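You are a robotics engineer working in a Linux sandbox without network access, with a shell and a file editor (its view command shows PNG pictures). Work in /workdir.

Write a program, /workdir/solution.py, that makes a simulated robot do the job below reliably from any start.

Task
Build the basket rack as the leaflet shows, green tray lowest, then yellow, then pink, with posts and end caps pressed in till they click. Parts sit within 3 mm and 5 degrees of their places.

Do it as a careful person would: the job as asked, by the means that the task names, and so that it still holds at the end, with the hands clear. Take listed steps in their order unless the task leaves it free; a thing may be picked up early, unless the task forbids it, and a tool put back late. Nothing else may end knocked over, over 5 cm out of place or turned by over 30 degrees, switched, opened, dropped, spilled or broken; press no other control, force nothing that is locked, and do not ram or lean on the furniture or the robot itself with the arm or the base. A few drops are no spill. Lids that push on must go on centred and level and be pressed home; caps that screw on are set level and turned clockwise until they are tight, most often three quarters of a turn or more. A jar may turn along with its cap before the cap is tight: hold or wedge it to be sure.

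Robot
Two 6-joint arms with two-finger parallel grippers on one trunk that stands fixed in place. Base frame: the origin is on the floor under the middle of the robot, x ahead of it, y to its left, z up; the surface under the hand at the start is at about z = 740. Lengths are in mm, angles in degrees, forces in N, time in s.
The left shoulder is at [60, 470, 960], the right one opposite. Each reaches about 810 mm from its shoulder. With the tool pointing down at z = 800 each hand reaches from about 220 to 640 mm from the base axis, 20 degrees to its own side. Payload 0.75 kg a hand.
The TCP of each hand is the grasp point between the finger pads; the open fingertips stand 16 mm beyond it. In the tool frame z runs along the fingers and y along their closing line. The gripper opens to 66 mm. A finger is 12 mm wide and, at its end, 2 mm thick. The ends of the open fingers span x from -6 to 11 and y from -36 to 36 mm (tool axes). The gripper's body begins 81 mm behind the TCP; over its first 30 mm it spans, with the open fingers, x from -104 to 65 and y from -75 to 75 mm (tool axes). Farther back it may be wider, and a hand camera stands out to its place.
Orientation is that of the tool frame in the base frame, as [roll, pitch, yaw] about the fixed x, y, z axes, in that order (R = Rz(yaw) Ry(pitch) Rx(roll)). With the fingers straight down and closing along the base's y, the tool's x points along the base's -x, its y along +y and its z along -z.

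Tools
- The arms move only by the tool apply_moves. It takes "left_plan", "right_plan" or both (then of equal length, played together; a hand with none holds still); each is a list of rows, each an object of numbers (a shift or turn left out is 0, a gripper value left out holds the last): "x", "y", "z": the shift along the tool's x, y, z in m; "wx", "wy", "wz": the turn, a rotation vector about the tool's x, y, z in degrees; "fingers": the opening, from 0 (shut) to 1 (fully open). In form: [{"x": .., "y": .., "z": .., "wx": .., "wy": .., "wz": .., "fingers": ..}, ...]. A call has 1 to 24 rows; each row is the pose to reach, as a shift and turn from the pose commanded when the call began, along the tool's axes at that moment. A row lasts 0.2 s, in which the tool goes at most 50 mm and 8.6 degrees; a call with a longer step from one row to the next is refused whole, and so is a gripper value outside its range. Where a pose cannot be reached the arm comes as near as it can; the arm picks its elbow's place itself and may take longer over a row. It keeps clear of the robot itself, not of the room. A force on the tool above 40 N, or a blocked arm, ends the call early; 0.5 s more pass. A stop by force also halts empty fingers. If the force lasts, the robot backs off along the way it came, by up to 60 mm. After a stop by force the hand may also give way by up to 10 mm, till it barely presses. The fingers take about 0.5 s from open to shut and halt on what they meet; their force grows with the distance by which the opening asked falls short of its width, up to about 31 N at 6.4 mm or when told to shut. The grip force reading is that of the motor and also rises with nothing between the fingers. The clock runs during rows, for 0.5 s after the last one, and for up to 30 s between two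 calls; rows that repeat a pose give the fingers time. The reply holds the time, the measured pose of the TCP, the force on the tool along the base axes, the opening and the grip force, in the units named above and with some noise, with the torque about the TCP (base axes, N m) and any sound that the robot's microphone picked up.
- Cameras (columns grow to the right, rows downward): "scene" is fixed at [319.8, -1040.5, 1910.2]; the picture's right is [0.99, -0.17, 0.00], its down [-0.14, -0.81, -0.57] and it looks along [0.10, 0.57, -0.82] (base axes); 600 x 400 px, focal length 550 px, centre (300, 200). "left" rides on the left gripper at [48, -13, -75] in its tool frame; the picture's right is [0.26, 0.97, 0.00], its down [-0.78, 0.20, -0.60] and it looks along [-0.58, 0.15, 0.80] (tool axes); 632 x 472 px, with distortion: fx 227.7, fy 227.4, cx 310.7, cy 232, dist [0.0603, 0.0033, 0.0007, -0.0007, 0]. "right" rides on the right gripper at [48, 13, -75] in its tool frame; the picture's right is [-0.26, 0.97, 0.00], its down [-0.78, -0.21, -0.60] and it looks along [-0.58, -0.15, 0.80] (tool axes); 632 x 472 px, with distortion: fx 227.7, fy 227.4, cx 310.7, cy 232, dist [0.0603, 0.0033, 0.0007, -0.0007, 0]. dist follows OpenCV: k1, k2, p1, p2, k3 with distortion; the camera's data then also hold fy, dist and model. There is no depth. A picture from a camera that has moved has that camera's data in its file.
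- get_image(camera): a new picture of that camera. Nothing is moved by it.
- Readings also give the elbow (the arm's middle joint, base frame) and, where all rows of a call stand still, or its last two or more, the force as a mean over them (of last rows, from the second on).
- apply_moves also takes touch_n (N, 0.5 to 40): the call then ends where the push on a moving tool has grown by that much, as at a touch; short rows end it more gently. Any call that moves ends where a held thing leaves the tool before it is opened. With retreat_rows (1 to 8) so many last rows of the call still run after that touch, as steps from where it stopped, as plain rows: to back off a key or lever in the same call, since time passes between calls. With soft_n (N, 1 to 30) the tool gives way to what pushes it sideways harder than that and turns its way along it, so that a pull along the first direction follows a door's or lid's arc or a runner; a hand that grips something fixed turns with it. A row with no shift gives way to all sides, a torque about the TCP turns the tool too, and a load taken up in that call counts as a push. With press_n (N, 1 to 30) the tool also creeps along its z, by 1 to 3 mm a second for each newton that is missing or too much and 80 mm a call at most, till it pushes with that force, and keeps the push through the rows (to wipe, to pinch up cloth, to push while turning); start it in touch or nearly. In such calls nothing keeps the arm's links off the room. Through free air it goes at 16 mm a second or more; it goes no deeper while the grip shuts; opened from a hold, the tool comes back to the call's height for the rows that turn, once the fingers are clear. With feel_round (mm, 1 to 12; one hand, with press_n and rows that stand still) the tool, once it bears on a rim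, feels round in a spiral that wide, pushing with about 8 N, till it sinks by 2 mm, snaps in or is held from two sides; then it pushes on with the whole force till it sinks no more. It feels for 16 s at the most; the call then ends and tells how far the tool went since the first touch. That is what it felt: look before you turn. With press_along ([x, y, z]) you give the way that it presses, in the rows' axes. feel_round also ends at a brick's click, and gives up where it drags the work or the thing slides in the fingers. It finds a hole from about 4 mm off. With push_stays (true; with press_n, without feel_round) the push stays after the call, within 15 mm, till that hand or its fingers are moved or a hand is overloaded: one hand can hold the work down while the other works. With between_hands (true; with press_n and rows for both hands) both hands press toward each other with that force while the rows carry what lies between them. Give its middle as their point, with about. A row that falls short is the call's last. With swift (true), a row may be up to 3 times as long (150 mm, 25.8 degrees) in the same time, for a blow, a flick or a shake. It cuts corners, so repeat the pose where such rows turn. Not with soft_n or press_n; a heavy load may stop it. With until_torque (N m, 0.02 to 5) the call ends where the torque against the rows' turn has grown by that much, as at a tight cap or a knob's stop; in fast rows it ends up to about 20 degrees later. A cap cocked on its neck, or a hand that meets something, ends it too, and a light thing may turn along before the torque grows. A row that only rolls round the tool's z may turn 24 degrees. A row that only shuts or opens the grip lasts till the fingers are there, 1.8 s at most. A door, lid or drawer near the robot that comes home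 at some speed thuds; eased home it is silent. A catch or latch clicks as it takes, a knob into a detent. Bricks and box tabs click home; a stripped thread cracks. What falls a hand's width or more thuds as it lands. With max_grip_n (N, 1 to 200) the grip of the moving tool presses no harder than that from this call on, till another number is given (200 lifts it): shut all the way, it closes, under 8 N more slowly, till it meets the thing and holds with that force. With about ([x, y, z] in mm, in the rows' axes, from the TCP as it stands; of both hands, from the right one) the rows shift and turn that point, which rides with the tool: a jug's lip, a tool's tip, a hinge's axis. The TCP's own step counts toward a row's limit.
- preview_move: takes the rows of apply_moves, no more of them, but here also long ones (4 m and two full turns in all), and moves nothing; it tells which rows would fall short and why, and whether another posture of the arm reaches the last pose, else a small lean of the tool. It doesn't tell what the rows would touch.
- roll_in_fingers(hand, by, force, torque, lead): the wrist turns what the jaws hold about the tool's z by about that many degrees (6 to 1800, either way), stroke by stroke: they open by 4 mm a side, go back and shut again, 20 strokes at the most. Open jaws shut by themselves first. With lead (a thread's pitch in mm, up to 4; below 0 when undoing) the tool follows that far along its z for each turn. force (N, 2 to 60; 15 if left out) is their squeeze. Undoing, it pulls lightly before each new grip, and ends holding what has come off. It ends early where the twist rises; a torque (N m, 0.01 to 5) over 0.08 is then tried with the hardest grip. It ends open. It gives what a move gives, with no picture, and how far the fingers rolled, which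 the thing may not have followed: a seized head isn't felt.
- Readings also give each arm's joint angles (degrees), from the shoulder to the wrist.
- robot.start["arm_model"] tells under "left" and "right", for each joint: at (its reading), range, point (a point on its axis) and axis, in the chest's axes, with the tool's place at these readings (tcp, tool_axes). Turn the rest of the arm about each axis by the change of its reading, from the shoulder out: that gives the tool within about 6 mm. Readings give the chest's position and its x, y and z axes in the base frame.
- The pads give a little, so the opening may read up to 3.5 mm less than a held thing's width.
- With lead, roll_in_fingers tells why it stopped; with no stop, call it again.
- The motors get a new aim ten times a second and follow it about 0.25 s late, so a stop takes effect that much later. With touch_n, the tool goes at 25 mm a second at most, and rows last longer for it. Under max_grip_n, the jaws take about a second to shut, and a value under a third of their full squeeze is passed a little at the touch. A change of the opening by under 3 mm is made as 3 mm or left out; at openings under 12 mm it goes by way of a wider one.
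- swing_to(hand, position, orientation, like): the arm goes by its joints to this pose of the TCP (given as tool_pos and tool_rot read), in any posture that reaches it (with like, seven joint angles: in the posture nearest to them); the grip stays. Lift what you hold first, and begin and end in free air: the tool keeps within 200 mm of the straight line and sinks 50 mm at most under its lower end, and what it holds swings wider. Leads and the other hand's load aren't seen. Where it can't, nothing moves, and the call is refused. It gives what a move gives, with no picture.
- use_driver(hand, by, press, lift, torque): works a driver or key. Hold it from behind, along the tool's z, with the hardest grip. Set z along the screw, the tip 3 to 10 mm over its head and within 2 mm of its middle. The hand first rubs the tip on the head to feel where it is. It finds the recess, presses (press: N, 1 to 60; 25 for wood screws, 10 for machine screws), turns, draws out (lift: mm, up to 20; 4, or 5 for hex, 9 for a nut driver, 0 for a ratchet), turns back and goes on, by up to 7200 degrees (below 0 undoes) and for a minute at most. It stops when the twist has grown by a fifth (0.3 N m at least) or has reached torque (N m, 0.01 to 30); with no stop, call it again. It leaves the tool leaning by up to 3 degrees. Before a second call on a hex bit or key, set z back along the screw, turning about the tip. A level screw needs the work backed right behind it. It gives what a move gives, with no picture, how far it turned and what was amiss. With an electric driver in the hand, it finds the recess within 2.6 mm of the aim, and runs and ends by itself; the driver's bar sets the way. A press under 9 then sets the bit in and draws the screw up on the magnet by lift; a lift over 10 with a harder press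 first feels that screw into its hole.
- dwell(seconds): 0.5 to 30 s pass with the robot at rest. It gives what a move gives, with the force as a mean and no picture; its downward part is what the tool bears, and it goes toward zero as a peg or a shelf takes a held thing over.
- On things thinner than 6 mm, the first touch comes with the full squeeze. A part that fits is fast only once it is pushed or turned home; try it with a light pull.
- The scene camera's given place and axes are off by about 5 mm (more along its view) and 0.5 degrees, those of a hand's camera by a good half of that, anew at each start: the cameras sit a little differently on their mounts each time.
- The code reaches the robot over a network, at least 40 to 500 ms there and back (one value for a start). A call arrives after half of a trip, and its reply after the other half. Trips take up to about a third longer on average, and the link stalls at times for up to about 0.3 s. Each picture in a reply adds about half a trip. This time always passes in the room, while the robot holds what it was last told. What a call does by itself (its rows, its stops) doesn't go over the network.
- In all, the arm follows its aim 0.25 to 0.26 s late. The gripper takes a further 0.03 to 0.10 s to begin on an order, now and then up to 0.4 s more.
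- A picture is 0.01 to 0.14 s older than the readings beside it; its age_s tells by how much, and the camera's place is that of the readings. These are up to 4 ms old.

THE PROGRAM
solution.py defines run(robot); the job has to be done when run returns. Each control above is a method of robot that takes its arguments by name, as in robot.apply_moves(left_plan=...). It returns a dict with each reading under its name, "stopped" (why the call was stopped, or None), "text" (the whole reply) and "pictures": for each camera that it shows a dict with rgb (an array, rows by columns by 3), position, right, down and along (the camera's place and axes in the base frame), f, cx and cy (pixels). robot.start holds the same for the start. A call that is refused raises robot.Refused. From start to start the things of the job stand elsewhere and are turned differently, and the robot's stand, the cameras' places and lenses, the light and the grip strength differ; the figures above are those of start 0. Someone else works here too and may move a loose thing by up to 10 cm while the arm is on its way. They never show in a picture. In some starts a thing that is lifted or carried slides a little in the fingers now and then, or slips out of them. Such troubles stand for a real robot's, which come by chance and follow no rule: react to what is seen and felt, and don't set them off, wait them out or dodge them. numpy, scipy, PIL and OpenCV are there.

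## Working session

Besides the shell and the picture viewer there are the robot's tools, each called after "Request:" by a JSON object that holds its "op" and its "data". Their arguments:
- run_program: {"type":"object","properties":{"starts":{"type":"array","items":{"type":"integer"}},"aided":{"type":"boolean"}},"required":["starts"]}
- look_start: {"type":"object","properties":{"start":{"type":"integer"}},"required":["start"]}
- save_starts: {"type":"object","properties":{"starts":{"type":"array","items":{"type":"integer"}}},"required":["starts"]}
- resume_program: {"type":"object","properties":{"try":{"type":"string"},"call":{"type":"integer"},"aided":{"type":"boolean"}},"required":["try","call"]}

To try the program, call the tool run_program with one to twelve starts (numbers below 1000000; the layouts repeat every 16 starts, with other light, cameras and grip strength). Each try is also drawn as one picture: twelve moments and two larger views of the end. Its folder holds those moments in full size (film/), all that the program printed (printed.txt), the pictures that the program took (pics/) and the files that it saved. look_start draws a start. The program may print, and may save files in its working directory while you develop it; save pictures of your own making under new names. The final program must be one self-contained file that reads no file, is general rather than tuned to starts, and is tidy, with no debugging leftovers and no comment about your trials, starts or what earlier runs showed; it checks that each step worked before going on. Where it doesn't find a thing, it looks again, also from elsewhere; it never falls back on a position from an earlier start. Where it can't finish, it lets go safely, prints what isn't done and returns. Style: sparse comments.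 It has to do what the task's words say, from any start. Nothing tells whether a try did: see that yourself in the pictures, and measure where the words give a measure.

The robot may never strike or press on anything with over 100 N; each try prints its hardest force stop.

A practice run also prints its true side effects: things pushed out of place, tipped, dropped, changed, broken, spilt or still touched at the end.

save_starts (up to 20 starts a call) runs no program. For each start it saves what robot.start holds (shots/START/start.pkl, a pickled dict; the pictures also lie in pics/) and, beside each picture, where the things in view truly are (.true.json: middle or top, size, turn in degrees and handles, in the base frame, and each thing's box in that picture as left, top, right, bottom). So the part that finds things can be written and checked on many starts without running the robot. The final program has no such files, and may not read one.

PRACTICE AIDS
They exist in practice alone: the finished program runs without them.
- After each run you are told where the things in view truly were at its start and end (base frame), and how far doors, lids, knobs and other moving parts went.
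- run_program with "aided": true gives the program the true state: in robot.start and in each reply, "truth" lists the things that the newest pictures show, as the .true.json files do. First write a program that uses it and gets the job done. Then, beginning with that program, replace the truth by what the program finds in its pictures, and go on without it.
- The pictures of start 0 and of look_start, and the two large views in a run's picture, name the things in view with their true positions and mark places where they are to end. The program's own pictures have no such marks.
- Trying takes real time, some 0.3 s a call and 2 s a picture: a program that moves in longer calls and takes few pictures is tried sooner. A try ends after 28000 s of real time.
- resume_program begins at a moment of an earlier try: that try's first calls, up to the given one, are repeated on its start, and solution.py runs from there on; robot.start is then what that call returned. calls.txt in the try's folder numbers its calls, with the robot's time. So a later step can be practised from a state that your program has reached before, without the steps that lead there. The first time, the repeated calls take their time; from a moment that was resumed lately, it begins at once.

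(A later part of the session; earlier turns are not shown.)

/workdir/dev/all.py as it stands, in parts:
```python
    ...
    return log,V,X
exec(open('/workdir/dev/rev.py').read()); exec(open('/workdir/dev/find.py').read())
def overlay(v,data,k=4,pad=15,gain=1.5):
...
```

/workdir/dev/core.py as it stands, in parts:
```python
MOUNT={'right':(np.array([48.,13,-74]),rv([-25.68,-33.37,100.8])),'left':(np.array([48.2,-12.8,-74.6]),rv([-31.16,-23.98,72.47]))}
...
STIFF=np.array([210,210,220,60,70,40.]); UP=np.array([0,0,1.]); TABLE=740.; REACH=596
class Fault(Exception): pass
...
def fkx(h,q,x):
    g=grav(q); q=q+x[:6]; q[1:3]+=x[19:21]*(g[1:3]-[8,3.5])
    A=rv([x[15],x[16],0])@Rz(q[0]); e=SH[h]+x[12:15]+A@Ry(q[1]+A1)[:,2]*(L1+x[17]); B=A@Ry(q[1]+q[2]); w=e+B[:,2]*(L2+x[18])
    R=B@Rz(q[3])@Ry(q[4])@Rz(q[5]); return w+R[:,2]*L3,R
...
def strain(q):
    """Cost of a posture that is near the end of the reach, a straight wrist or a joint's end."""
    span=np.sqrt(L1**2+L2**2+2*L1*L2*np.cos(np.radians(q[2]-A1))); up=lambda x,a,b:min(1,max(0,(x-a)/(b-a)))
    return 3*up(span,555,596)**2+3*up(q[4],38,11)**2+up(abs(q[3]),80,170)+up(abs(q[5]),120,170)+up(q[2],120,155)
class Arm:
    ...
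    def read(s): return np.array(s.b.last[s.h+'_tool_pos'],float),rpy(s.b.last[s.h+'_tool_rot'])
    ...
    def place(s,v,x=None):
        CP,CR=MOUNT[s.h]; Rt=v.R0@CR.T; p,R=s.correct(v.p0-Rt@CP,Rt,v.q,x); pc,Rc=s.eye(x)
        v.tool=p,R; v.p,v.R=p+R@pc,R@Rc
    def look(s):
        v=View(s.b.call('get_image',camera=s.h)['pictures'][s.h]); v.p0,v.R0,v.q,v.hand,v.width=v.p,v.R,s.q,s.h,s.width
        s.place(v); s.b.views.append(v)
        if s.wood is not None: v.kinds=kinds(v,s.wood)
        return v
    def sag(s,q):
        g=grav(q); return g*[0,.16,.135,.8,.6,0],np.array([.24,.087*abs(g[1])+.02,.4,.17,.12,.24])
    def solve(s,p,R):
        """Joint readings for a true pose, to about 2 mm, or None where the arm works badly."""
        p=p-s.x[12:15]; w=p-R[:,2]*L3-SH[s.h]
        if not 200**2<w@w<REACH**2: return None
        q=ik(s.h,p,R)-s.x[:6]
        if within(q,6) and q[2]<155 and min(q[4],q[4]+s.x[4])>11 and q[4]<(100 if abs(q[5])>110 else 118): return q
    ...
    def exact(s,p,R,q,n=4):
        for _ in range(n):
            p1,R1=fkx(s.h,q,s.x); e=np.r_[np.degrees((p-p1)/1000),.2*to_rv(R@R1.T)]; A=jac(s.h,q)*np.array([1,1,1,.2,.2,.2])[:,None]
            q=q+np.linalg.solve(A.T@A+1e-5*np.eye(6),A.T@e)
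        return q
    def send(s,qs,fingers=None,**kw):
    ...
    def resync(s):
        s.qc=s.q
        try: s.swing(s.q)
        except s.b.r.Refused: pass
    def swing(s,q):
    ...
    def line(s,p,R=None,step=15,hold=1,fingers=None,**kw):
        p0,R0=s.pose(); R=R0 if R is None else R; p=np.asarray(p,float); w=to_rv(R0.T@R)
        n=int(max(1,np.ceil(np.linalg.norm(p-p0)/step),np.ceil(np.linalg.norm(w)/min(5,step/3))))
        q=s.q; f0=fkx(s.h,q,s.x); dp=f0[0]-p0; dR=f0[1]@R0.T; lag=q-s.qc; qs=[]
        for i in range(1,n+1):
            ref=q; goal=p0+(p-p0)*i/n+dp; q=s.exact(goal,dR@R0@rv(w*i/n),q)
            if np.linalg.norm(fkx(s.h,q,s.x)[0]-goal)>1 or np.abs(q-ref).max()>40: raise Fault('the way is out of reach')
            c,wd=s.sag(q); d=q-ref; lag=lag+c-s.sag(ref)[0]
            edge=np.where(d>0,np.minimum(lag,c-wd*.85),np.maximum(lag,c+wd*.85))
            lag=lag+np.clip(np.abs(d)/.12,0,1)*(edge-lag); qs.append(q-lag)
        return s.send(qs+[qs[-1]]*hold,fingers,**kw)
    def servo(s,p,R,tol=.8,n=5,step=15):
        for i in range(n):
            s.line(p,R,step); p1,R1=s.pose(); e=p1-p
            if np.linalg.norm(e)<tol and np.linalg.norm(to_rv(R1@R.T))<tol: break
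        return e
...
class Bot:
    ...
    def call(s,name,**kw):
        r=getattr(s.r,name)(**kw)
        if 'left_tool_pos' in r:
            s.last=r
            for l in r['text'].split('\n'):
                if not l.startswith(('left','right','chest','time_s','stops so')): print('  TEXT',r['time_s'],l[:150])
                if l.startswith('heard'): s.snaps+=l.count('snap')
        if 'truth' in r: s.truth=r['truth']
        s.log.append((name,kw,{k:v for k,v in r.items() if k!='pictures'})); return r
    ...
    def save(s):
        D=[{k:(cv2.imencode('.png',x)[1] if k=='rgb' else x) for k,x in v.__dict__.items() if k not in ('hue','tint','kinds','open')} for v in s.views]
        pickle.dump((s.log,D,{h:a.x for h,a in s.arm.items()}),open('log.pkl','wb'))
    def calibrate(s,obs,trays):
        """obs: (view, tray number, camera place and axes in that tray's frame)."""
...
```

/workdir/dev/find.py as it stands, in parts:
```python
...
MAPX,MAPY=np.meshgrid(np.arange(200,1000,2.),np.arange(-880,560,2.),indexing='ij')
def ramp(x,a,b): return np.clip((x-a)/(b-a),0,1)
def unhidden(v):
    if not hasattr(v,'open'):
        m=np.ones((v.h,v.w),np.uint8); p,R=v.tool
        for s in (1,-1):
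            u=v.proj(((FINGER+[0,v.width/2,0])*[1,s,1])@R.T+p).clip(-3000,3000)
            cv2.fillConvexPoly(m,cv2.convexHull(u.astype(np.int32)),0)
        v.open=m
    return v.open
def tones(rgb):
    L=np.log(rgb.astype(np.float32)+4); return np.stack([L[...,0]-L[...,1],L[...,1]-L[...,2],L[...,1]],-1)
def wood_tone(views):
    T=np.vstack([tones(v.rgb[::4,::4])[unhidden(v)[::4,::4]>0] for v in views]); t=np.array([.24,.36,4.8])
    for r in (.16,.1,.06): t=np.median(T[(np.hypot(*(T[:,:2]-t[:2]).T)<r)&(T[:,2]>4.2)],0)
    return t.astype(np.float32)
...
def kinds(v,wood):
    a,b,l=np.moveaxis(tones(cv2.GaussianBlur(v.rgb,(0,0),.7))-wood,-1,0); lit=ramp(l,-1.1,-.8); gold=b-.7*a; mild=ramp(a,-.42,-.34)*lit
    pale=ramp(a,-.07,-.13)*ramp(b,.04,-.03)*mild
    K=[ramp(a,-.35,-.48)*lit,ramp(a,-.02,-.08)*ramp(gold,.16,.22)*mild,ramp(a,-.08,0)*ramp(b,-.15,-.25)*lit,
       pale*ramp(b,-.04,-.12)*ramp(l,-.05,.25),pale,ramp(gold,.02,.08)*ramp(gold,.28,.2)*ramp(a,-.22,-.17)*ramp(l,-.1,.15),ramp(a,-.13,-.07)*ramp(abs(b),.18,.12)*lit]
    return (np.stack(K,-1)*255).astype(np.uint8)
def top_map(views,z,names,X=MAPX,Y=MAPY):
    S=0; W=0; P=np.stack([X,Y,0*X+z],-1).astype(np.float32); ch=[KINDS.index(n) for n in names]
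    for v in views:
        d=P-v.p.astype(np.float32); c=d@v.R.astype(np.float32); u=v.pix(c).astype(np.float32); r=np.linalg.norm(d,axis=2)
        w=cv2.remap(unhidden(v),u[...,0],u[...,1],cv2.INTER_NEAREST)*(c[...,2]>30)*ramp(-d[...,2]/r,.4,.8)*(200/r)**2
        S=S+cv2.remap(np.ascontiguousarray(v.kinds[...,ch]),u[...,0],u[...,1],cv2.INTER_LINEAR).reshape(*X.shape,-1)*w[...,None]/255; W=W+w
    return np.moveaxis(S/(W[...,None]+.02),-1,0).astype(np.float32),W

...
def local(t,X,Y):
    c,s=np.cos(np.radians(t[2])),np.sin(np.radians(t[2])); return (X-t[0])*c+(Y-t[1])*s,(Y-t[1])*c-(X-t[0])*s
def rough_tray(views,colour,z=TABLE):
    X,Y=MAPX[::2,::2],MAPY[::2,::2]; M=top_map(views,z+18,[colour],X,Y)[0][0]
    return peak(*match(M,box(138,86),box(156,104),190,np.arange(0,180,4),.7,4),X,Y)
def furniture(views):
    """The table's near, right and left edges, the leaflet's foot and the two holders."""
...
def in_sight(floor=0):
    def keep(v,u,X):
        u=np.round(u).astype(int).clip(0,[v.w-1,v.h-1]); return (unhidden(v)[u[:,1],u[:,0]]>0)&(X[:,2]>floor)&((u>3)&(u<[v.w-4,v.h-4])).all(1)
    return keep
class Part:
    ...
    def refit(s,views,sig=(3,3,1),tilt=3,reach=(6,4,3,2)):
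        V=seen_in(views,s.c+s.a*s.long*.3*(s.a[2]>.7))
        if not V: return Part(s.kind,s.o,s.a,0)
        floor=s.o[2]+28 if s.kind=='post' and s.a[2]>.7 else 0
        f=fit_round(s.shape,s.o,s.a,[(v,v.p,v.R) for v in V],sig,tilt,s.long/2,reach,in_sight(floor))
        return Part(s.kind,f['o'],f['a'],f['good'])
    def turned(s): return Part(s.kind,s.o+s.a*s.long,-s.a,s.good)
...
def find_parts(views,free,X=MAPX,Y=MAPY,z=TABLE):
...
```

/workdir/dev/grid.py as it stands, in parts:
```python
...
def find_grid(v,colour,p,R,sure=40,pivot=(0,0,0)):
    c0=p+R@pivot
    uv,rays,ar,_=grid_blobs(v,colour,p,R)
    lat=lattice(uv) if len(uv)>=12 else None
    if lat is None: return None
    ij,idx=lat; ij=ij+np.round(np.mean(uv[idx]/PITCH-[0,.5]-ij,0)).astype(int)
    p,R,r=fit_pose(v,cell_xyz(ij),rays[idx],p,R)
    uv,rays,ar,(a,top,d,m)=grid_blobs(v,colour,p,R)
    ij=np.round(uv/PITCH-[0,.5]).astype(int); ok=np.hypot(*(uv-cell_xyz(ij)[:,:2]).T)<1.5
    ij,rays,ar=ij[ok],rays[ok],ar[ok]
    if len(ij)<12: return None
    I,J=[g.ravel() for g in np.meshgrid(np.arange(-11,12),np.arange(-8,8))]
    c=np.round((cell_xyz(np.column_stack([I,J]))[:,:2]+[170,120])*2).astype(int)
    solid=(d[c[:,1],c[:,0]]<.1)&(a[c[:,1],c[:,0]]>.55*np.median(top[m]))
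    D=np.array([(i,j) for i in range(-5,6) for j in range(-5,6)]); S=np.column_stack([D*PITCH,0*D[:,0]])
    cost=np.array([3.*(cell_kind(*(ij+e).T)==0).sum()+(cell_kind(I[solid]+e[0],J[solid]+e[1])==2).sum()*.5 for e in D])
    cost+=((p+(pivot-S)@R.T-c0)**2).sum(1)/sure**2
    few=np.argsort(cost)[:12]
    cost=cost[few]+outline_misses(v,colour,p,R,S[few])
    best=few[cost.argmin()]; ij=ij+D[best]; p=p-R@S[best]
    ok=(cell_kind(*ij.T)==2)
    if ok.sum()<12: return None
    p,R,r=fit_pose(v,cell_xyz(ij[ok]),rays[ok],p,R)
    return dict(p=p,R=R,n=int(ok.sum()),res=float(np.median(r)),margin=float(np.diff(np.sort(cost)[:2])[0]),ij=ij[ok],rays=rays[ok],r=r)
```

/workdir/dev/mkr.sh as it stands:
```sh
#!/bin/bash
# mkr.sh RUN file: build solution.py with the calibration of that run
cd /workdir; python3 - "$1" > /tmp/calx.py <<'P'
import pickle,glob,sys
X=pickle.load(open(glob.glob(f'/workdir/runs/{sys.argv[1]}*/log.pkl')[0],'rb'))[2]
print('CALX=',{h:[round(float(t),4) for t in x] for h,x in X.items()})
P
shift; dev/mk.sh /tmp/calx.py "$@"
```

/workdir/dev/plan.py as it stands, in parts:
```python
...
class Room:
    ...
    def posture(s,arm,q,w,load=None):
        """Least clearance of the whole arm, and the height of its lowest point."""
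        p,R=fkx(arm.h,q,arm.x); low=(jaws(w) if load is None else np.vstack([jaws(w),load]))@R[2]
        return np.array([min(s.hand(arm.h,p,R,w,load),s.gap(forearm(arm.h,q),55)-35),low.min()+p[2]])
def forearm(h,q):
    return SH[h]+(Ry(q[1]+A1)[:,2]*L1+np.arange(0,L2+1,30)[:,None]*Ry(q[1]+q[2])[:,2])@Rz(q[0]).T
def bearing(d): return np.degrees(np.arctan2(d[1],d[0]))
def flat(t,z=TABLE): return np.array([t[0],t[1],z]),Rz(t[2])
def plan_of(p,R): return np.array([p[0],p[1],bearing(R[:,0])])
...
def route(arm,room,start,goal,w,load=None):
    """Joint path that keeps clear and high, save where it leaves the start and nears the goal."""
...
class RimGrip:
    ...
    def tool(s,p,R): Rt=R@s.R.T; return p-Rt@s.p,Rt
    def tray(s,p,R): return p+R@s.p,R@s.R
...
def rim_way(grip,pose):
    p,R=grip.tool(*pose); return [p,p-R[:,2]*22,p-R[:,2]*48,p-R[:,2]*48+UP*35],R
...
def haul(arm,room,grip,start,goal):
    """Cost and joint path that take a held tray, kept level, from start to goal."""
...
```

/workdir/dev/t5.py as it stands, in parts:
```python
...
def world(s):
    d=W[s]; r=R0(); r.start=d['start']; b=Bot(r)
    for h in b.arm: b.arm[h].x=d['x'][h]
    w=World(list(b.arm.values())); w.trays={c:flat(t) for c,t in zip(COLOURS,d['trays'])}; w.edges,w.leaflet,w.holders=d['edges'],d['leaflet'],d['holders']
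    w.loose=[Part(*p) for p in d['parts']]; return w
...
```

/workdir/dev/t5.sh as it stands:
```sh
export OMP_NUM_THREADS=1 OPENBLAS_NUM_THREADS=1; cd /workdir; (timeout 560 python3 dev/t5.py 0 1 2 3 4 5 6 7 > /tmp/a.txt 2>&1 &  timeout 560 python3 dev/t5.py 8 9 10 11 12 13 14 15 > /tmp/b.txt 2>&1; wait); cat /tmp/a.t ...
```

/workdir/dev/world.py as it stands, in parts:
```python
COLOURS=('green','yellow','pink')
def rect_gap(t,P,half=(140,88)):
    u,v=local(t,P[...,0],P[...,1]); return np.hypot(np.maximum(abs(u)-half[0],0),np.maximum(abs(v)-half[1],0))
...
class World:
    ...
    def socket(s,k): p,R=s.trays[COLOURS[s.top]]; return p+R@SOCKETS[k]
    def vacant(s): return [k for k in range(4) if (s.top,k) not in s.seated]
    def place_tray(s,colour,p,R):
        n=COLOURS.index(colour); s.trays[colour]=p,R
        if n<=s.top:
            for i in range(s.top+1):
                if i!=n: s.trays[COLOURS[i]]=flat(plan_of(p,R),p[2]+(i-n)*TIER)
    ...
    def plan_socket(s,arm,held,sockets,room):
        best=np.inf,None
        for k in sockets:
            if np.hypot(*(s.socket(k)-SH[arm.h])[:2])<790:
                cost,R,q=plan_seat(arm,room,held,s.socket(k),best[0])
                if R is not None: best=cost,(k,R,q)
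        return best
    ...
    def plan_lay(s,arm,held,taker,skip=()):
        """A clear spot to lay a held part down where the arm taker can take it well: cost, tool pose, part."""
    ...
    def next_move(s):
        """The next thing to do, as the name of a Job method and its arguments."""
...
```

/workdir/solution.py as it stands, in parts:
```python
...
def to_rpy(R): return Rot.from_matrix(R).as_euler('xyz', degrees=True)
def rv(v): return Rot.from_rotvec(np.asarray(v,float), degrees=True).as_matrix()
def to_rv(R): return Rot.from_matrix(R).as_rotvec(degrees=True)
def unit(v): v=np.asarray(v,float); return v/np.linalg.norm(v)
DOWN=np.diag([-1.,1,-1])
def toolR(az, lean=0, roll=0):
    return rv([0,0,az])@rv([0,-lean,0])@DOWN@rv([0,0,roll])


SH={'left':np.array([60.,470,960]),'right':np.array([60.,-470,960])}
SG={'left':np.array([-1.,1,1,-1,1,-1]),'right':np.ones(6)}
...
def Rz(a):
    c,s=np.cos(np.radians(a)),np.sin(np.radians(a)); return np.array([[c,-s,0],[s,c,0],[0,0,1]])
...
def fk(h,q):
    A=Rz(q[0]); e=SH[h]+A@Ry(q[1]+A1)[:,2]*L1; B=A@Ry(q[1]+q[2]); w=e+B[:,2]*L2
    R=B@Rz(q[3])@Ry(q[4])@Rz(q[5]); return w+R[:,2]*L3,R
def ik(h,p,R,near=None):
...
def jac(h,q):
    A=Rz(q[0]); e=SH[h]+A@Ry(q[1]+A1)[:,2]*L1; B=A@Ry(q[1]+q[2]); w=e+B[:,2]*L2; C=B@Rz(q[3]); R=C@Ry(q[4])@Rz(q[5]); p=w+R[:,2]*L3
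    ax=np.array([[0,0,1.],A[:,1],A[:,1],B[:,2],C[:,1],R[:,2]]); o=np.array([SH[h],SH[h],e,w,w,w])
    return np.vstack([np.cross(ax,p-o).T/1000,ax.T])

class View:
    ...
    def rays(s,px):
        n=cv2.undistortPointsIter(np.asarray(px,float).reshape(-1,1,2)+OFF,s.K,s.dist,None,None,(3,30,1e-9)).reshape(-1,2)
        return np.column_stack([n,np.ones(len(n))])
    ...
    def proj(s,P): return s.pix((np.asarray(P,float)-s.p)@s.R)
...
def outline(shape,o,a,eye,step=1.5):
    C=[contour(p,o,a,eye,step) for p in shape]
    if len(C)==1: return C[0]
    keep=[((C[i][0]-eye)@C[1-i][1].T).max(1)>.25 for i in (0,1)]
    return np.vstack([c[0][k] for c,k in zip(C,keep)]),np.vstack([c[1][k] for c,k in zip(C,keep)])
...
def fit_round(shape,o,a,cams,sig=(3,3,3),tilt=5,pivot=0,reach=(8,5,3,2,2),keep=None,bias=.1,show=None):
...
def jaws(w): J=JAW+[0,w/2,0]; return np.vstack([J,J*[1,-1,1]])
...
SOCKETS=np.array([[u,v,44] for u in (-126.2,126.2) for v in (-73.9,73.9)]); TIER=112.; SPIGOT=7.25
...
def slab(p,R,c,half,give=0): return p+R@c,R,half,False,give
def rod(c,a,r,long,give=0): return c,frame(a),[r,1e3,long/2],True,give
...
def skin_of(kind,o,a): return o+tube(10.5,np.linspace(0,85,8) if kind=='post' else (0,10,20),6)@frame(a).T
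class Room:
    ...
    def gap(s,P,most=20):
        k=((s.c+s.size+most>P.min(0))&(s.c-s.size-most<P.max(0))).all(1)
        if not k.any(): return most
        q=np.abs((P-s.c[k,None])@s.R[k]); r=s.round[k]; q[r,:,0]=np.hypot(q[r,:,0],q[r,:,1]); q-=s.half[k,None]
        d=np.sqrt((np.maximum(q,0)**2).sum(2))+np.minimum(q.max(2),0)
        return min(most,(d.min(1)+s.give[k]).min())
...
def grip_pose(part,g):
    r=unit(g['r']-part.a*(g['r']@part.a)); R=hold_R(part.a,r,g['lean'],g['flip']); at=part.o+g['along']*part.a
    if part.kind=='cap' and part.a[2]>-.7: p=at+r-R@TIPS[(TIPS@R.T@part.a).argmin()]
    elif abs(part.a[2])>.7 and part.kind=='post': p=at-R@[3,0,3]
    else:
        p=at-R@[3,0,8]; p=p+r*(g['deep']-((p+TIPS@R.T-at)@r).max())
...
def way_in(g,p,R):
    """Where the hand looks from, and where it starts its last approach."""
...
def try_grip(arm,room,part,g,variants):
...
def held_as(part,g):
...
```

```bash
cd /workdir; python3 - <<'P'
s=open('dev/grid.py').read()
s=s.replace("return dict(p=p,R=R,n=int(ok.sum()),res=float(np.median(r)),margin=float(np.diff(np.sort(cost)[:2])[0]),ij=ij[ok],rays=rays[ok],r=r)",
"return dict(p=p,R=R,n=int(ok.sum()),res=float(np.median(r)),margin=float(np.diff(np.sort(cost)[:2])[0]),cost=cost.min())")
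open('dev/grid.py','w').write(s)
s=open('dev/find.py').read()
s=s.replace("""def tones(rgb):""","""def mask_out(v,P):
    cv2.fillConvexPoly(unhidden(v),cv2.convexHull(v.proj(P).clip(-3000,3000).astype(np.int32)),0)
def tones(rgb):""")
open('dev/find.py','w').write(s)
s=open('dev/core.py').read()
s=s.replace("if not l.startswith(('left','right','chest','time_s','stops so')): print('  TEXT',r['time_s'],l[:150])","if not l.startswith(('left','right','chest','time_s','stops so')): note('  TEXT',l[:110])")
open('dev/core.py','w').write(s)
P
cat > dev/job.py <<'P'

TOUR={'right':[(420,-620,950,0,-22,0),(420,-470,950,10,-22,0),(500,-400,930,-25,-8,0),(410,-310,940,0,-22,0),(390,-170,930,20,-18,0),(490,-230,930,45,0,0),
               (530,-170,930,5,28,0),(540,-270,930,85,30,0),(560,-200,930,45,40,150),(530,-40,930,50,40,150),(480,0,930,55,20,0)],
      'left':[(410,260,950,0,-22,0),(380,120,930,-15,-18,0),(490,190,930,15,-3,0),(540,250,930,-85,30,0),(490,30,930,-45,15,0),
              (560,160,930,-45,40,-150),(470,-60,920,-55,38,-150),(420,0,920,-45,18,0)]}
RING=([(0,0),(0,8.85),(.02,8.85),(.02,0)],); FEET=SOCKETS*[1,1,0]
def angle(A,B): return np.linalg.norm(to_rv(A@B.T))
class Job(World):
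    def __init__(s,robot):
        s.bot=Bot(robot); super().__init__([s.bot.arm['right'],s.bot.arm['left']])
        s.busy=s.arms[0]; s.held=None; s.parked=set(); s.focus=None
    def other(s,arm): return s.arms[arm is s.arms[0]]
    def arm_solids(s,arm):
        p,R=arm.pose(); F=forearm(arm.h,arm.q)
        return [rod(p-R[:,2]*90,R[:,2],80,220),slab(p,R,[-20,0,-105],[90,25,35]),rod(F.mean(0),unit(F[-1]-F[0]),45,360)]
    def load(s,arm):
        if s.held and arm is s.busy: return skin_of(s.held.kind,s.held.o,s.held.a)
    def travel(s,arm,q,w=None):
        way=route(arm,s.room(extra=s.arm_solids(s.other(arm))),arm.q,q,max(w or 0,arm.width),s.load(arm))
        if not way: raise Fault('no clear way')
        s.parked.discard(arm); arm.send([t-arm.sag(t)[0] for t in way+way[-1:]],w and min(1,w/66))
    def park(s,arm):
        if arm not in s.parked:
            s.travel(arm,ik(arm.h,[300,SH[arm.h][1]*1.1,1050],DOWN)); s.parked.add(arm)
    def go(s,arm,q,w=None):
        s.park(s.other(arm))
        if not s.held: s.busy=arm
        s.travel(arm,q,w)

    def survey(s):
        views=[]
        for arm in s.arms:
            own=[]
            for pose in TOUR[arm.h]:
                s.go(arm,ik(arm.h,np.array(pose[:3],float),toolR(*pose[3:]))); own.append(arm.look())
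            arm.wood=wood_tone(own); views+=own
            for v in own: v.kinds=kinds(v,arm.wood)
        trays=np.array([rough_tray(views,c)[1] for c in COLOURS])
        for sure,margin in ((40,4),(8,1.5)):
            seen=[(v,k,find_grid(v,COLOURS[k],*flat(t),sure)) for v in views for k,t in enumerate(trays) if np.hypot(*(v.p[:2]-t[:2]))<420]
            seen=[(v,k,g['R'].T@(v.p-g['p']),g['R'].T@v.R) for v,k,g in seen if g and g['n']>45 and g['margin']>margin]
            trays,misfit=s.bot.calibrate(seen,trays)
            for v in views: s.bot.arm[v.hand].place(v)
        note('cal',len(misfit),np.sort(misfit)[-4:],trays.ravel())
        s.trays={c:flat(t) for c,t in zip(COLOURS,trays)}; s.edges,s.leaflet,s.holders=furniture(views)
        s.update_parts(views)
    def update_parts(s,views,centre=None):
        near,right,left=s.edges; free=(MAPX>near)&(MAPY>right)&(MAPY<left)&(MAPX<900); cells=np.stack([MAPX,MAPY],-1)
        if s.leaflet is not None: u,w=local(s.leaflet,MAPX,MAPY); free&=(u<-10)|(abs(w)>300)
        if centre is not None: free&=np.hypot(MAPX-centre[0],MAPY-centre[1])<170
        free&=cv2.erode((top_map(views,TABLE+11,['white'])[1]>.15).astype(np.uint8),np.ones((15,15),np.uint8))>0
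        for t in s.trays.values(): free&=rect_gap(plan_of(*t),cells,(128,76))>0
        found=find_parts(views,free); cell=lambda p:tuple(np.clip((p.c[:2]-cells[0,0])//2,0,np.array(free.shape)-1).astype(int))
        s.loose=found+[p for p in s.loose if not free[cell(p)] and all(np.linalg.norm(p.c-f.c)>15 for f in found)]
        note('parts',sum(p.kind=='post' for p in s.loose),sum(p.kind=='cap' for p in s.loose))
    def vantages(s,arm,c,far=(220,),slants=(12,28,42),room=None,load=None):
        """Postures from which the arm's camera has a clear view of a point, with their costs."""
        room=room or s.room(); home=bearing(c-SH[arm.h]); eye,axes=MOUNT[arm.h]; out=[]
        for turn in (0,-25,25,-50,50):
            for slant in slants:
                for R in (toolR(home+turn,slant-36),toolR(home+turn,slant+30,150*SG[arm.h][0])):
                    for dist in far:
                        d=R@axes[:,2]; q=arm.solve(c-d*dist-R@eye,R)
                        if q is None or (room.posture(arm,q,66 if load is None else 21,load)<[15,TABLE+105]).any(): continue
                        if room.gap(c-d*np.arange(60,dist,15)[:,None])>3: out.append((strain(q)+abs(turn)/100+abs(q[5])/150,q))
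        return sorted(out,key=lambda t:t[0])
    def look_round(s,c,n=3):
        """Pictures of a place from a few well-spread points."""
        arms=[s.busy] if s.held else s.arms; views=[]; c=np.array(c,float)
        options=[(cost+(arm is not s.busy),arm,q) for arm in arms for cost,q in s.vantages(arm,c,(220,300),load=s.load(arm))]
        while options and len(views)<n:
            crowd=lambda arm,q:sum(3*ramp(np.linalg.norm(fk(arm.h,q)[0]-v.tool[0]),140,0) for v in views)
            _,arm,q=options.pop(int(np.argmin([cost+crowd(arm,q) for cost,arm,q in options])))
            s.go(arm,q,None if s.held else 66); v=arm.look(); views.append(v)
            if s.held: mask_out(v,s.load(arm)@v.tool[1].T+v.tool[0])
        return views
    def see_tray(s,v,colour,pose=None,sure=8,pivot=(0,0,0)):
        p,R=pose or s.trays[colour]; g=find_grid(v,colour,p,R,sure,pivot)
        if not g: note('  grid',colour,None); return None
        shift=np.linalg.norm(g['p']-p+(g['R']-R)@pivot); note('  grid',colour[0],g['n'],round(g['margin']),round(g['cost']),round(shift,1))
        if g['cost']<25 and (g['n']>45 and g['margin']>5 or g['n']>24 and shift<5 and g['margin']>1): return g['p'],g['R']
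    def update_trays(s,views):
        """Brings the trays in view up to date, and names them."""
        seen=[]
        for n,colour in list(enumerate(COLOURS))[s.top:]:
            p,R=s.trays[colour]; z=TABLE+TIER*s.top*(n==s.top); score,t=rough_tray(views,colour,z)
            if score<.25: continue
            old=bearing(R[:,0]); t[2]=old+(t[2]-old+90)%180-90
            fits=[find_grid(v,colour,*flat(t,z),30) for v in views]; fits=[g for g in fits if g and g['n']>45 and g['margin']>5 and g['cost']<25]
            if fits: g=max(fits,key=lambda g:g['n']); s.place_tray(colour,g['p'],g['R']); seen.append(colour)
        return seen
    def rescan(s,c):
        views=s.look_round(c); note('rescan',np.array(c),len(views))
        if views: s.update_trays(views); s.update_parts(views,c)
    def search_table(s):
        near,right,left=s.edges
        for x in (near+110,near+330):
            for y in np.linspace(right+130,left-130,5):
                s.rescan([x,y,TABLE])
                if not s.missing(): return
    def missing(s):
        return 12-len(s.seated)-len(s.loose)-bool(s.held)>0

    def recheck(s,part,views):
        fit=part.refit(views,(3,3,1.5),3,(12,8,5,3,2))
        if part.kind=='post' and abs(part.a[2])<.7:
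            back=fit.turned().refit(views,(3,3,1.5),3,(4,3,2))
            if back.good>fit.good+.04: fit=back
        note('  part',fit.c-part.c,round(fit.good,2),'turned'*bool(fit.a@part.a<0))
        if min(fit.good,fit.refit(views[-1:],(1,1,1),1,(3,2)).good+.1)<.4: raise Fault('the part is not where it was')
        same=fit.a@part.a>.97; part.o,part.a=fit.o,fit.a
        return same
    def take(s,arm,part,g):
        s.focus=part.c; s.go(arm,g['q'],g['w']); views=[arm.look()]
        if not s.recheck(part,views): return False
        p,R=grip_pose(part,g); arm.line(way_in(g,p,R)[1],R); views.append(arm.look())
        if not s.recheck(part,views): return False
        for other in s.loose:
            if other is not part and np.linalg.norm(other.c-part.c)<90:
                fit=other.refit(views,(2,2,1),2)
                if fit.good>.45: other.o,other.a=fit.o,fit.a
        found=try_grip(arm,s.room([part]),part,g,g['variants'])
        if not found: return False
        g=found[1]; p,R=grip_pose(part,g); pre=way_in(g,p,R)[1]
        arm.servo(p+(pre-p)*.45,R,tol=1,n=3,fingers=g['w']/66); e=arm.servo(p,R,step=6,n=3)
        if np.linalg.norm(e)>3: raise Fault('the fingers did not reach the part')
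        arm.grip(0); note('  grip',e,arm.width,round(g['gap'],1))
        if not 16<arm.width<24: raise Fault('the grip missed')
        s.held=held_as(part,g); s.loose.remove(part)
        arm.line(arm.pose()[0]+UP*45,R,step=10)
        return True
    def check_held(s,arm,v,wide=False):
        h=s.held; cams=[(v,*arm.eye())]; pivot=-h.o@h.a
        if arm.width<14: raise Fault('the part has left the fingers')
        fit=lambda o,a:fit_round(h.shape,o,a,cams,(2,.7,2),3,pivot,keep=in_sight(-1e9),bias=.15)
        best=fit(h.o,h.a)
        if best['good']<.6 or h.kind=='post' and best['ends']<.5:
            side=np.cross(h.a,[0,1,0]); c=h.o+pivot*h.a; note('  held poor',round(best['good'],2),round(best['ends'],2))
            starts=[(c+h.a*d+side*e-rv([0,t,0])@h.a*pivot,rv([0,t,0])@h.a) for d in (0,-5,5,-11,11) for e in (0,-4,4) for t in (0,-10,10)]
            best=max([best]+[fit(*t) for t in starts],key=lambda f:f['good']+.5*f['ends'])
        note('  held',best['o']-h.o,round(np.degrees(np.linalg.norm(best['a']-h.a)),1),round(best['good'],2),round(best['ends'],2))
        if best['good']>.3: h.o,h.a=best['o'],best['a']
    def find_socket(s,v,H):
        p,R=v.tool; X,_=outline(s.held.shape,p+R@s.held.o,R@s.held.a,v.p); hull=cv2.convexHull(v.proj(X).astype(np.float32))
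        def keep(v,u,X): return in_sight()(v,u,X)&[cv2.pointPolygonTest(hull,t,True)<-2 for t in u.tolist()]
        f=fit_round(RING,H,UP,[(v,v.p,v.R)],(2,2,.4),.01,reach=(6,4,3,2),keep=keep); note('  ring',f['o']-H,round(f['good'],2),f['n'])
        if f['good']>.4 and f['n']>12: return f['o']
    def press(s,arm,most,sink):
        """Pushes straight down, harder and harder, till a snap is heard."""
        q0=arm.qc; per_newton=np.degrees(-jac(arm.h,arm.q)[2]/STIFF); p0=arm.pose()[0]; snaps=s.bot.snaps
        try:
            for force in range(4,most+1,4):
                arm.send([q0+per_newton*force]*2)
                if s.bot.snaps>snaps or np.linalg.norm(arm.pose()[0]-p0)>sink: break
            note('  press',force,arm.pose()[0]-p0,arm.force); arm.send([q0+per_newton*force/2,q0,q0])
        except Fault: pass
        return s.bot.snaps>snaps
    def seat(s,arm,sockets):
        colour=COLOURS[s.top]; plan=s.plan_socket(arm,s.held,sockets,s.room())[1]
        if not plan: return s.lay(arm,s.other(arm))
        centre=s.trays[colour][0]+UP*GRID_Z; s.focus=centre
        options=s.vantages(arm,centre,(200,240),(28,42,52),load=s.load(arm))
        if options:
            s.go(arm,min(options,key=lambda t:t[0]+np.abs(t[1]-plan[2]).sum()/100)[1]); v=arm.look(); s.check_held(arm,v); pose=s.see_tray(v,colour)
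            if not pose: raise Fault('the rack is not where it was')
            s.place_tray(colour,*pose); plan=s.plan_socket(arm,s.held,sockets,s.room())[1]
            if not plan: return s.lay(arm,s.other(arm))
        k,R0,q=plan; H=s.socket(k); held=s.held; s.go(arm,q); snaps=s.bot.snaps
        def aim(dz,off=0):
            R=rv(np.degrees(np.cross(R0@held.a,UP)))@R0; return H+UP*dz+off-R@held.o,R
        def error(): p,R=arm.pose(); return p+R@held.o-H
        def measure():
            nonlocal H
            v=arm.look(); s.check_held(arm,v); pose=s.see_tray(v,colour)
            if pose: s.place_tray(colour,*pose)
            ring=s.find_socket(v,s.socket(k))
            if not pose and ring is None: raise Fault('the socket is not where it was')
            H=s.socket(k) if ring is None else ring
        arm.line(*aim(30)); arm.servo(*aim(13),tol=1.5,n=2,step=8); measure()
        for off in ((0,0,0),(0,0,0),(1.5,0,0),(-1.5,0,0),(0,1.5,0),(0,-1.5,0)):
            for _ in range(3):
                arm.servo(*aim(3.5,off),tol=.7,step=6); measure()
                if np.hypot(*(error()-off)[:2])<1: break
            e=error(); arm.line(*aim(-5.5,off),step=2); note('  in',e,error(),arm.force)
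            if error()[2]<-2.8: break
            arm.line(*aim(6),step=4)
        else: raise Fault('the part does not enter the socket')
        s.press(arm,GRIP_PRESS,5); p,R=arm.pose(); s.held=None; arm.grip(32); s.standing=k,Part(held.kind,H-UP*6,UP)
        s.seated.add((s.top,k)); arm.line(p-R[:,2]*38+UP*8,R,step=10)
        if s.bot.snaps==snaps: s.press_home(arm,k,H,R)
    def press_home(s,arm,k,H,R):
        """Presses a part that stands in its socket on its top, with shut fingers."""
        snaps=s.bot.snaps
        for attempt in range(3):
            part=Part(s.kind,H-UP*6,UP); v=arm.look()
            f=fit_round(part.shape,part.o,UP,[(v,v.p,v.R)],(.7,.7,1.5),3,keep=in_sight(H[2]+1)); note('  stands',f['o']-H,np.degrees(f['a'][:2]),round(f['good'],2))
            if f['good']<.3: s.seated.discard((s.top,k)); raise Fault('the part has left its socket')
            corner=TIPS[(TIPS@R[2]).argmin()]; top=f['o']+f['a']*part.long; depth=5 if part.kind=='post' else 0
            p=top+unit(R[:,2]*[1,1,0])*depth*.5-R@corner; back=arm.pose()[0]
            arm.line(np.r_[back[:2],p[2]+12],R,fingers=0); arm.servo(p+UP*8,R,tol=1,n=3); arm.servo(p+UP*2,R,n=2,step=4); arm.line(p-UP*(depth+1.5),R,step=2)
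            note('  touch',arm.pose()[0]-p,arm.force); s.press(arm,36,8); arm.line(p+UP*14,R,step=6); arm.line(np.r_[back[:2],p[2]+14],R,fingers=.5); arm.line(back,R)
            if s.bot.snaps>snaps: return
    def fetch(s,arm,part,g,k):
        if s.take(arm,part,g): s.seat(arm,[k])
    def relay(s,arm,part,g,taker):
        if s.take(arm,part,g): s.lay(arm,taker)
    def lay(s,arm,taker):
        s.check_held(arm,arm.look()); plan=s.plan_lay(arm,s.held,taker)[1] or s.plan_lay(arm,s.held,arm)[1]
        if not plan: raise Fault('no place to lay the part')
        p,R,part=plan; s.focus=part.c; s.go(arm,arm.solve(p+UP*60,R)); before=s.held.o; s.check_held(arm,arm.look())
        R=rv(np.degrees(np.cross(R@s.held.a,part.a)))@R; p=part.o-R@s.held.o; p[2]=max(p[2]+.3,TABLE+1.5-(jaws(21)@R[2]).min())
        arm.line(p+UP*10,R); arm.servo(p,R,step=4,n=2); s.held=None; s.loose.append(part); arm.grip(32); arm.line(p+UP*60,R,step=10)
        s.recheck(part,[arm.look()])

    def take_tray(s,colour,arm,grip,goal):
        stacking=goal[0][2]>TABLE+50; eye=None
        if stacking:
            eye=s.watch(arm,colour,grip,goal); turn=Rz(180*(goal[1][:,0]@s.trays[COLOURS[s.top]][1][:,0]<0)); p,R=s.trays[COLOURS[s.top]]
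            goal=flat(plan_of(p,R@turn),p[2]+TIER+32)
        s.focus=s.trays[colour][0]; way,R=rim_way(grip,s.trays[colour]); s.busy=arm
        (s.travel if stacking else s.go)(arm,arm.solve(way[3],R),grip.w)
        for k in (2,1):
            pose=s.see_tray(arm.look(),colour)
            if not pose: raise Fault('the tray is not where it was')
            moved=np.linalg.norm(pose[0]-s.trays[colour][0])>8; s.place_tray(colour,*pose)
            if moved: return
            way,R=rim_way(grip,pose); arm.servo(way[k],R,tol=1.5,n=2)
        e=arm.servo(way[0],R,tol=1,step=7,n=3); arm.grip(0); note('  rim',e,arm.width,arm.force)
        if not 3<arm.width<15: raise Fault('the grip missed the rim')
        start=s.trays[colour]; s.carried=colour,grip,start
        if not grip.drag:
            arm.line(way[0]+UP*30,R,step=6); s.check_carried(arm,colour,grip)
            start=flat(plan_of(*start),start[0][2]+30)
        s.haul_to(arm,colour,grip,start,goal if stacking or grip.drag else (goal[0]+UP*20,goal[1]))
        if stacking: s.lower_on_posts(arm,eye,colour,grip,turn)
        elif not grip.drag:
            s.check_carried(arm,colour,grip); arm.line(*grip.tool(goal[0]+UP*8,goal[1]),step=6); arm.line(*grip.tool(*goal),step=4)
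        s.let_go(arm)
        pose=s.see_tray((eye or arm).look(),colour,sure=15)
        if not pose: raise Fault('the tray is not where it was put')
        s.place_tray(colour,*pose); note('  put',pose[0],to_rpy(pose[1]))
        if stacking:
            e=s.leg_errors(pose,turn); note('  legs',e.ravel())
            if np.abs(e).max()<2.5: s.top+=1
    def let_go(s,arm):
        colour,grip,_=s.carried; s.place_tray(colour,*grip.tray(*arm.pose())); s.focus=s.trays[colour][0]; s.carried=None
        arm.grip(grip.w); p,R=arm.pose(); arm.line(p-R[:,2]*48,R,step=8); arm.line(p-R[:,2]*48+UP*35,R)
    def haul_to(s,arm,colour,grip,start,goal):
        cost,Q=haul(arm,s.room([colour],extra=s.arm_solids(s.other(arm))),grip,start,goal); note('  haul',round(cost,1))
        if Q is None: raise Fault('no clear way for the tray')
        arm.follow(Q)
    def check_carried(s,arm,colour,grip):
        v=arm.look(); p,R=grip.tray(*v.tool); c=p+R@grip.pivot
        for droop in (0,8,16):
            Rd=R@rv([0,-droop*np.sign(grip.pivot[0]),0]); pose=s.see_tray(v,colour,(c-Rd@grip.pivot,Rd),4,grip.pivot)
            if pose: break
        else: raise Fault('the tray is not in the hand')
        p,R=v.tool; note('  carried',to_rv(grip.R.T@R.T@pose[1])); grip.p,grip.R=R.T@(pose[0]-p),R.T@pose[1]
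    def watch(s,arm,colour,grip,goal):
        """Sets the other hand where its camera sees the rack's top and the tray that is to come."""
        eye=s.other(arm); top=COLOURS[s.top]; s.focus=s.trays[top][0]
        Q=haul(arm,s.room([colour]),grip,s.trays[colour],goal)[1]; passing=[]
        for q in Q[::3]+Q[-1:]:
            p,R=fkx(arm.h,q,arm.x); passing+=[slab(*grip.tray(p,R),[0,0,22],[140,88,22],-15),rod(p-R[:,2]*90,R[:,2],90,220)]
        room=s.room(extra=passing); c=goal[0]-UP*35
        options=[(cost,q) for cost,q in s.vantages(eye,c,(260,300,340),(42,50)) if room.posture(eye,q,66)[0]>=15]
        if not options: raise Fault('no place to watch from')
        s.go(eye,options[0][1],66); pose=s.see_tray(eye.look(),top)
        if not pose: raise Fault('the rack is not where it was')
        s.place_tray(top,*pose)
        return eye
    def leg_errors(s,pose,turn):
        p,R=s.trays[COLOURS[s.top]]
        return pose[0]+FEET@pose[1].T-p-(FEET+UP*TIER)@(R@turn).T
    def lower_on_posts(s,arm,eye,colour,grip,turn):
        top=COLOURS[s.top]
        def measure():
            v=eye.look(); p,R=arm.pose(); pose=s.see_tray(v,colour,grip.tray(p,R)); below=s.see_tray(v,top)
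            if not pose: raise Fault('the tray is not in the hand')
            if below and np.linalg.norm(below[0]-s.trays[top][0])>2: s.place_tray(top,*below)
            grip.p,grip.R=R.T@(pose[0]-p),R.T@pose[1]; e=s.leg_errors(pose,turn); note('  legs',e.ravel()); return e
        def aim(dz): p,R=s.trays[top]; return grip.tool(p+R[:,2]*(TIER+dz),R@turn)
        measure(); arm.servo(*aim(22),tol=1,n=2,step=8)
        for attempt in range(4):
            for _ in range(4):
                arm.servo(*aim(15),tol=.5,n=3,step=5)
                if np.abs(measure()[:,:2]).max()<1.1: break
            arm.line(*aim(-1),step=2); e=measure(); note('  F',arm.force)
            if np.abs(e[:,2]).max()<4: return
            arm.line(*aim(18),step=4); measure()
        raise Fault('the legs do not enter the posts')

    def recover(s):
        arm=s.busy
        if s.held and arm.width<14: s.held=None
        if s.carried: s.let_go(arm)
        else:
            if not s.held: arm.grip(max(arm.width,30))
            p,R=arm.pose()
            for step in (UP*45,UP*30-R[:,2]*25,-R[:,2]*30):
                if arm.solve(p+step,R) is not None: arm.line(p+step,R,step=10); break
        if s.focus is not None: s.rescan(s.focus)
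    def build(s):
        s.carried=None; s.survey(); troubled=False
        for _ in range(60):
            checkpoint(s)
            try:
                if troubled: troubled=False; s.recover()
                if len(s.seated)==12: break
                if s.held: s.seat(s.busy,s.vacant()) if s.held.kind==s.kind else s.lay(s.busy,s.busy); continue
                if s.missing(): s.search_table()
                move=s.next_move()
                if not move: break
                describe(move); getattr(s,move[0])(*move[1:])
            except Fault as fault: note('FAULT',fault); troubled=True; faults(s)
        for arm in s.arms: s.park(arm)
GRIP_PRESS=28
P
cat > dev/dbg.py <<'P'

import base64
LOG=[]; BOT=[None]; STATES=[]; NF=[0]; VERB=0; MAXF=6; STOP=None
def note(*a):
    np.set_printoptions(precision=1,suppress=True,linewidth=250)
    b=BOT[0]; l=' '.join(str(x) for x in a); l=' '.join(l.split()).replace('[ ','[').replace(' ]',']')
    LOG.append(f"{len(b.log) if b else 0}/{len(b.views) if b else 0} {l}")
    if VERB or l.startswith(('FAULT','END')): print(LOG[-1])
def describe(m):
    if m[0]=='take_tray': note('== tray',m[1],m[2].h,'drag'*m[3].drag,m[3].pivot,m[4][0])
    else: note('==',m[0],m[1].h,m[2].kind,m[2].c,m[2].a,{k:m[3][k] for k in ('lean','flip','along','deep','w','aside')},m[4] if m[0]=='fetch' else m[4].h)
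def state(s):
    P=lambda p:p and (p.kind,p.o,p.a)
    return dict(calls=len(s.bot.log),trays=dict(s.trays),loose=[P(p) for p in s.loose],held=P(s.held),seated=set(s.seated),top=s.top,holders=s.holders,leaflet=s.leaflet,edges=s.edges,site=s.site,
                busy=s.busy.h,parked=[a.h for a in s.parked],arms={a.h:(a.x,a.wood,a.qc) for a in s.arms},focus=s.focus)
class Done(Exception): pass
def checkpoint(s):
    STATES.append(state(s))
    if STOP and STOP(s,len(STATES)): raise Done()
def faults(s):
    NF[0]+=1
    if NF[0]>=MAXF: raise Done()
def restore(s,d):
    for k in ('trays','seated','top','holders','leaflet','edges','site','focus'): setattr(s,k,d[k])
    s.loose=[Part(*p) for p in d['loose']]; s.held=d['held'] and Part(*d['held']); s.busy=s.bot.arm[d['busy']]; s.parked={s.bot.arm[h] for h in d['parked']}
    for a in s.arms: a.x,a.wood,a.qc=d['arms'][a.h]
    s.bot.log=[None]*d['calls']
STATE=None
def run(robot):
    job=Job(robot); BOT[0]=job.bot
    if STATE: job.survey=lambda:restore(job,pickle.loads(base64.b64decode(STATE)))
    try: job.build()
    except Done: pass
    finally:
        note('END seated',len(job.seated),'top',job.top,'faults',NF[0],'t',job.bot.last['time_s'],'cpu',round(time.process_time()))
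        open('notes.txt','w').write('\n'.join(LOG)+'\n'); pickle.dump(STATES,open('states.pkl','wb')); job.bot.save()
P
python3 - <<'P'
s=open('/workdir/dev/core.py').read()
s=s.replace("""    def servo(s,p,R,tol=.8,n=5,step=15):
        for i in range(n):
            s.line(p,R,step); p1""","""    def follow(s,Q):
        \"\"\"Goes along a path that was traced, making up for the joints' sag and friction.\"\"\"
        Q=[s.q]+[s.exact(*s.nominal(q),q,2) for q in Q[1:]]; lag=Q[0]-s.qc; qs=[]
        for ref,q in zip(Q,Q[1:]): lag=s.trail(lag,ref,q); qs.append(q-lag)
        s.send(qs+qs[-1:])
    def nominal(s,q): p,R=fk(s.h,q+s.x[:6]); return p+s.x[12:15],R
    def trail(s,lag,ref,q):
        c,wd=s.sag(q); d=q-ref; lag=lag+c-s.sag(ref)[0]
        edge=np.where(d>0,np.minimum(lag,c-wd*.85),np.maximum(lag,c+wd*.85))
        return lag+np.clip(np.abs(d)/.12,0,1)*(edge-lag)
    def servo(s,p,R,tol=.8,n=5,step=15,fingers=None):
        for i in range(n):
            s.line(p,R,step,fingers=fingers); p1""")
s=s.replace("""            c,wd=s.sag(q); d=q-ref; lag=lag+c-s.sag(ref)[0]
            edge=np.where(d>0,np.minimum(lag,c-wd*.85),np.maximum(lag,c+wd*.85))
            lag=lag+np.clip(np.abs(d)/.12,0,1)*(edge-lag); qs.append(q-lag)""","""            lag=s.trail(lag,ref,q); qs.append(q-lag)""")
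s=s.replace("""        r=getattr(s.r,name)(**kw)
""","""        try: r=getattr(s.r,name)(**kw)
        except s.r.Refused as why: raise Fault(f'refused: {why}')
""").replace("except s.b.r.Refused: pass","except Fault: pass")
s=s.replace("('hue','tint','kinds','open')} for v in s.views]","('hue','tint','kinds','open')} for v in s.views]")
s=s.replace("cv2.imencode('.png',x)[1] if k=='rgb'","cv2.imencode('.png',x)[1] if k=='rgb'")
open('/workdir/dev/core.py','w').write(s)
P
cat > dev/mk.sh <<'P'
#!/bin/bash
# mk.sh ['python overrides'] [RUN STATE_INDEX]
cd /workdir; cat dev/{base,kin,vis,grid,rev,core,find,plan,world,job,dbg}.py > solution.py; echo "$1" >> solution.py
if [ -n "$2" ]; then python3 - "$2" "$3" <<'Q'
import pickle,glob,sys,base64
d=pickle.load(open(glob.glob(f'/workdir/runs/{sys.argv[1]}*/states.pkl')[0],'rb'))[int(sys.argv[2])]
open('/workdir/solution.py','a').write(f"STATE={base64.b64encode(pickle.dumps(d))!r}\n"); print('resume at call',d['calls'])
Q
fi
python3 -m py_compile solution.py
P
rm dev/mkr.sh; dev/mk.sh 'STOP=lambda s,n:n>5; MAXF=2'
head -5 runs/015_start0/calls.txt; df -h /workdir | tail -1; du -sh runs
```

```text
1 1.7 s swing_to
2 4.2 s swing_to
3 4.5 s get_image
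4 6.3 s swing_to
5 6.6 s get_image
/dev/vda        252G  2.3G   79G   3% /
857M	runs
```

Request:
{"op": "run_program", "data": {"starts": [0], "aided": true}}

```text
start 0: the program ran to its end; ended at 264 s after 151 calls; force stops 0; side effects: rk post is still touched; picture: runs/016_start0/film.png
truly, at the start (base frame, mm): basket tray middle [572.0, -160.0, 762.0], turned -90.0 degrees; basket tray middle [585.0, 183.0, 762.0], turned -81.0 degrees; basket tray middle [572.0, -475.0, 762.0], turned -90.0 degrees; rack post middle [361.0, 139.0, 751.0], turned -162.0 degrees; rack post middle [412.0, 17.0, 786.0], turned -90.0 degrees; rack post middle [412.0, -38.0, 786.0], turned -90.0 degrees; rack post middle [457.0, -97.0, 751.0], turned 66.0 degrees; rack post middle [433.0, -171.0, 751.0], turned -63.0 degrees; rack post middle [412.0, -283.0, 786.0], turned -90.0 degrees; rack post middle [412.0, -338.0, 786.0], turned -90.0 degrees; rack post middle [406.0, -545.0, 751.0], turned -138.0 degrees; end cap middle [406.0, 231.0, 750.0], turned -120.0 degrees; end cap middle [446.0, 160.0, 750.0], turned 107.0 degrees; end cap middle [393.0, -447.0, 750.0], turned -100.0 degrees; end cap middle [342.0, -630.0, 750.0], turned 91.0 degrees
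truly, at the end (base frame, mm): basket tray middle [567.0, -30.0, 762.0], turned -90.0 degrees; basket tray middle [582.0, 272.0, 762.0], turned -90.0 degrees; basket tray middle [572.0, -475.0, 762.0], turned -90.0 degrees; rack post middle [361.0, 139.0, 751.0], turned -162.0 degrees; rack post middle [641.0, 96.0, 820.0], turned -134.0 degrees; rack post middle [412.0, -38.0, 786.0], turned -90.0 degrees; rack post middle [540.0, -94.0, 890.0], turned -120.0 degrees; rack post middle [433.0, -171.0, 751.0], turned -63.0 degrees; rack post middle [412.0, -283.0, 786.0], turned -90.0 degrees; rack post middle [412.0, -338.0, 786.0], turned -90.0 degrees; rack post middle [406.0, -545.0, 751.0], turned -138.0 degrees; end cap middle [406.0, 231.0, 750.0], turned -120.0 degrees; end cap middle [446.0, 160.0, 750.0], turned 107.0 degrees; end cap middle [393.0, -447.0, 750.0], turned -100.0 degrees; end cap middle [342.0, -630.0, 750.0], turned 91.0 degrees; leaflet middle [827.0, -257.0, 873.0], turned -78.0 degrees
151/40 FAULT the rack is not where it was
151/40 END seated 1 top 0 faults 1 t 263.9 cpu 17
```

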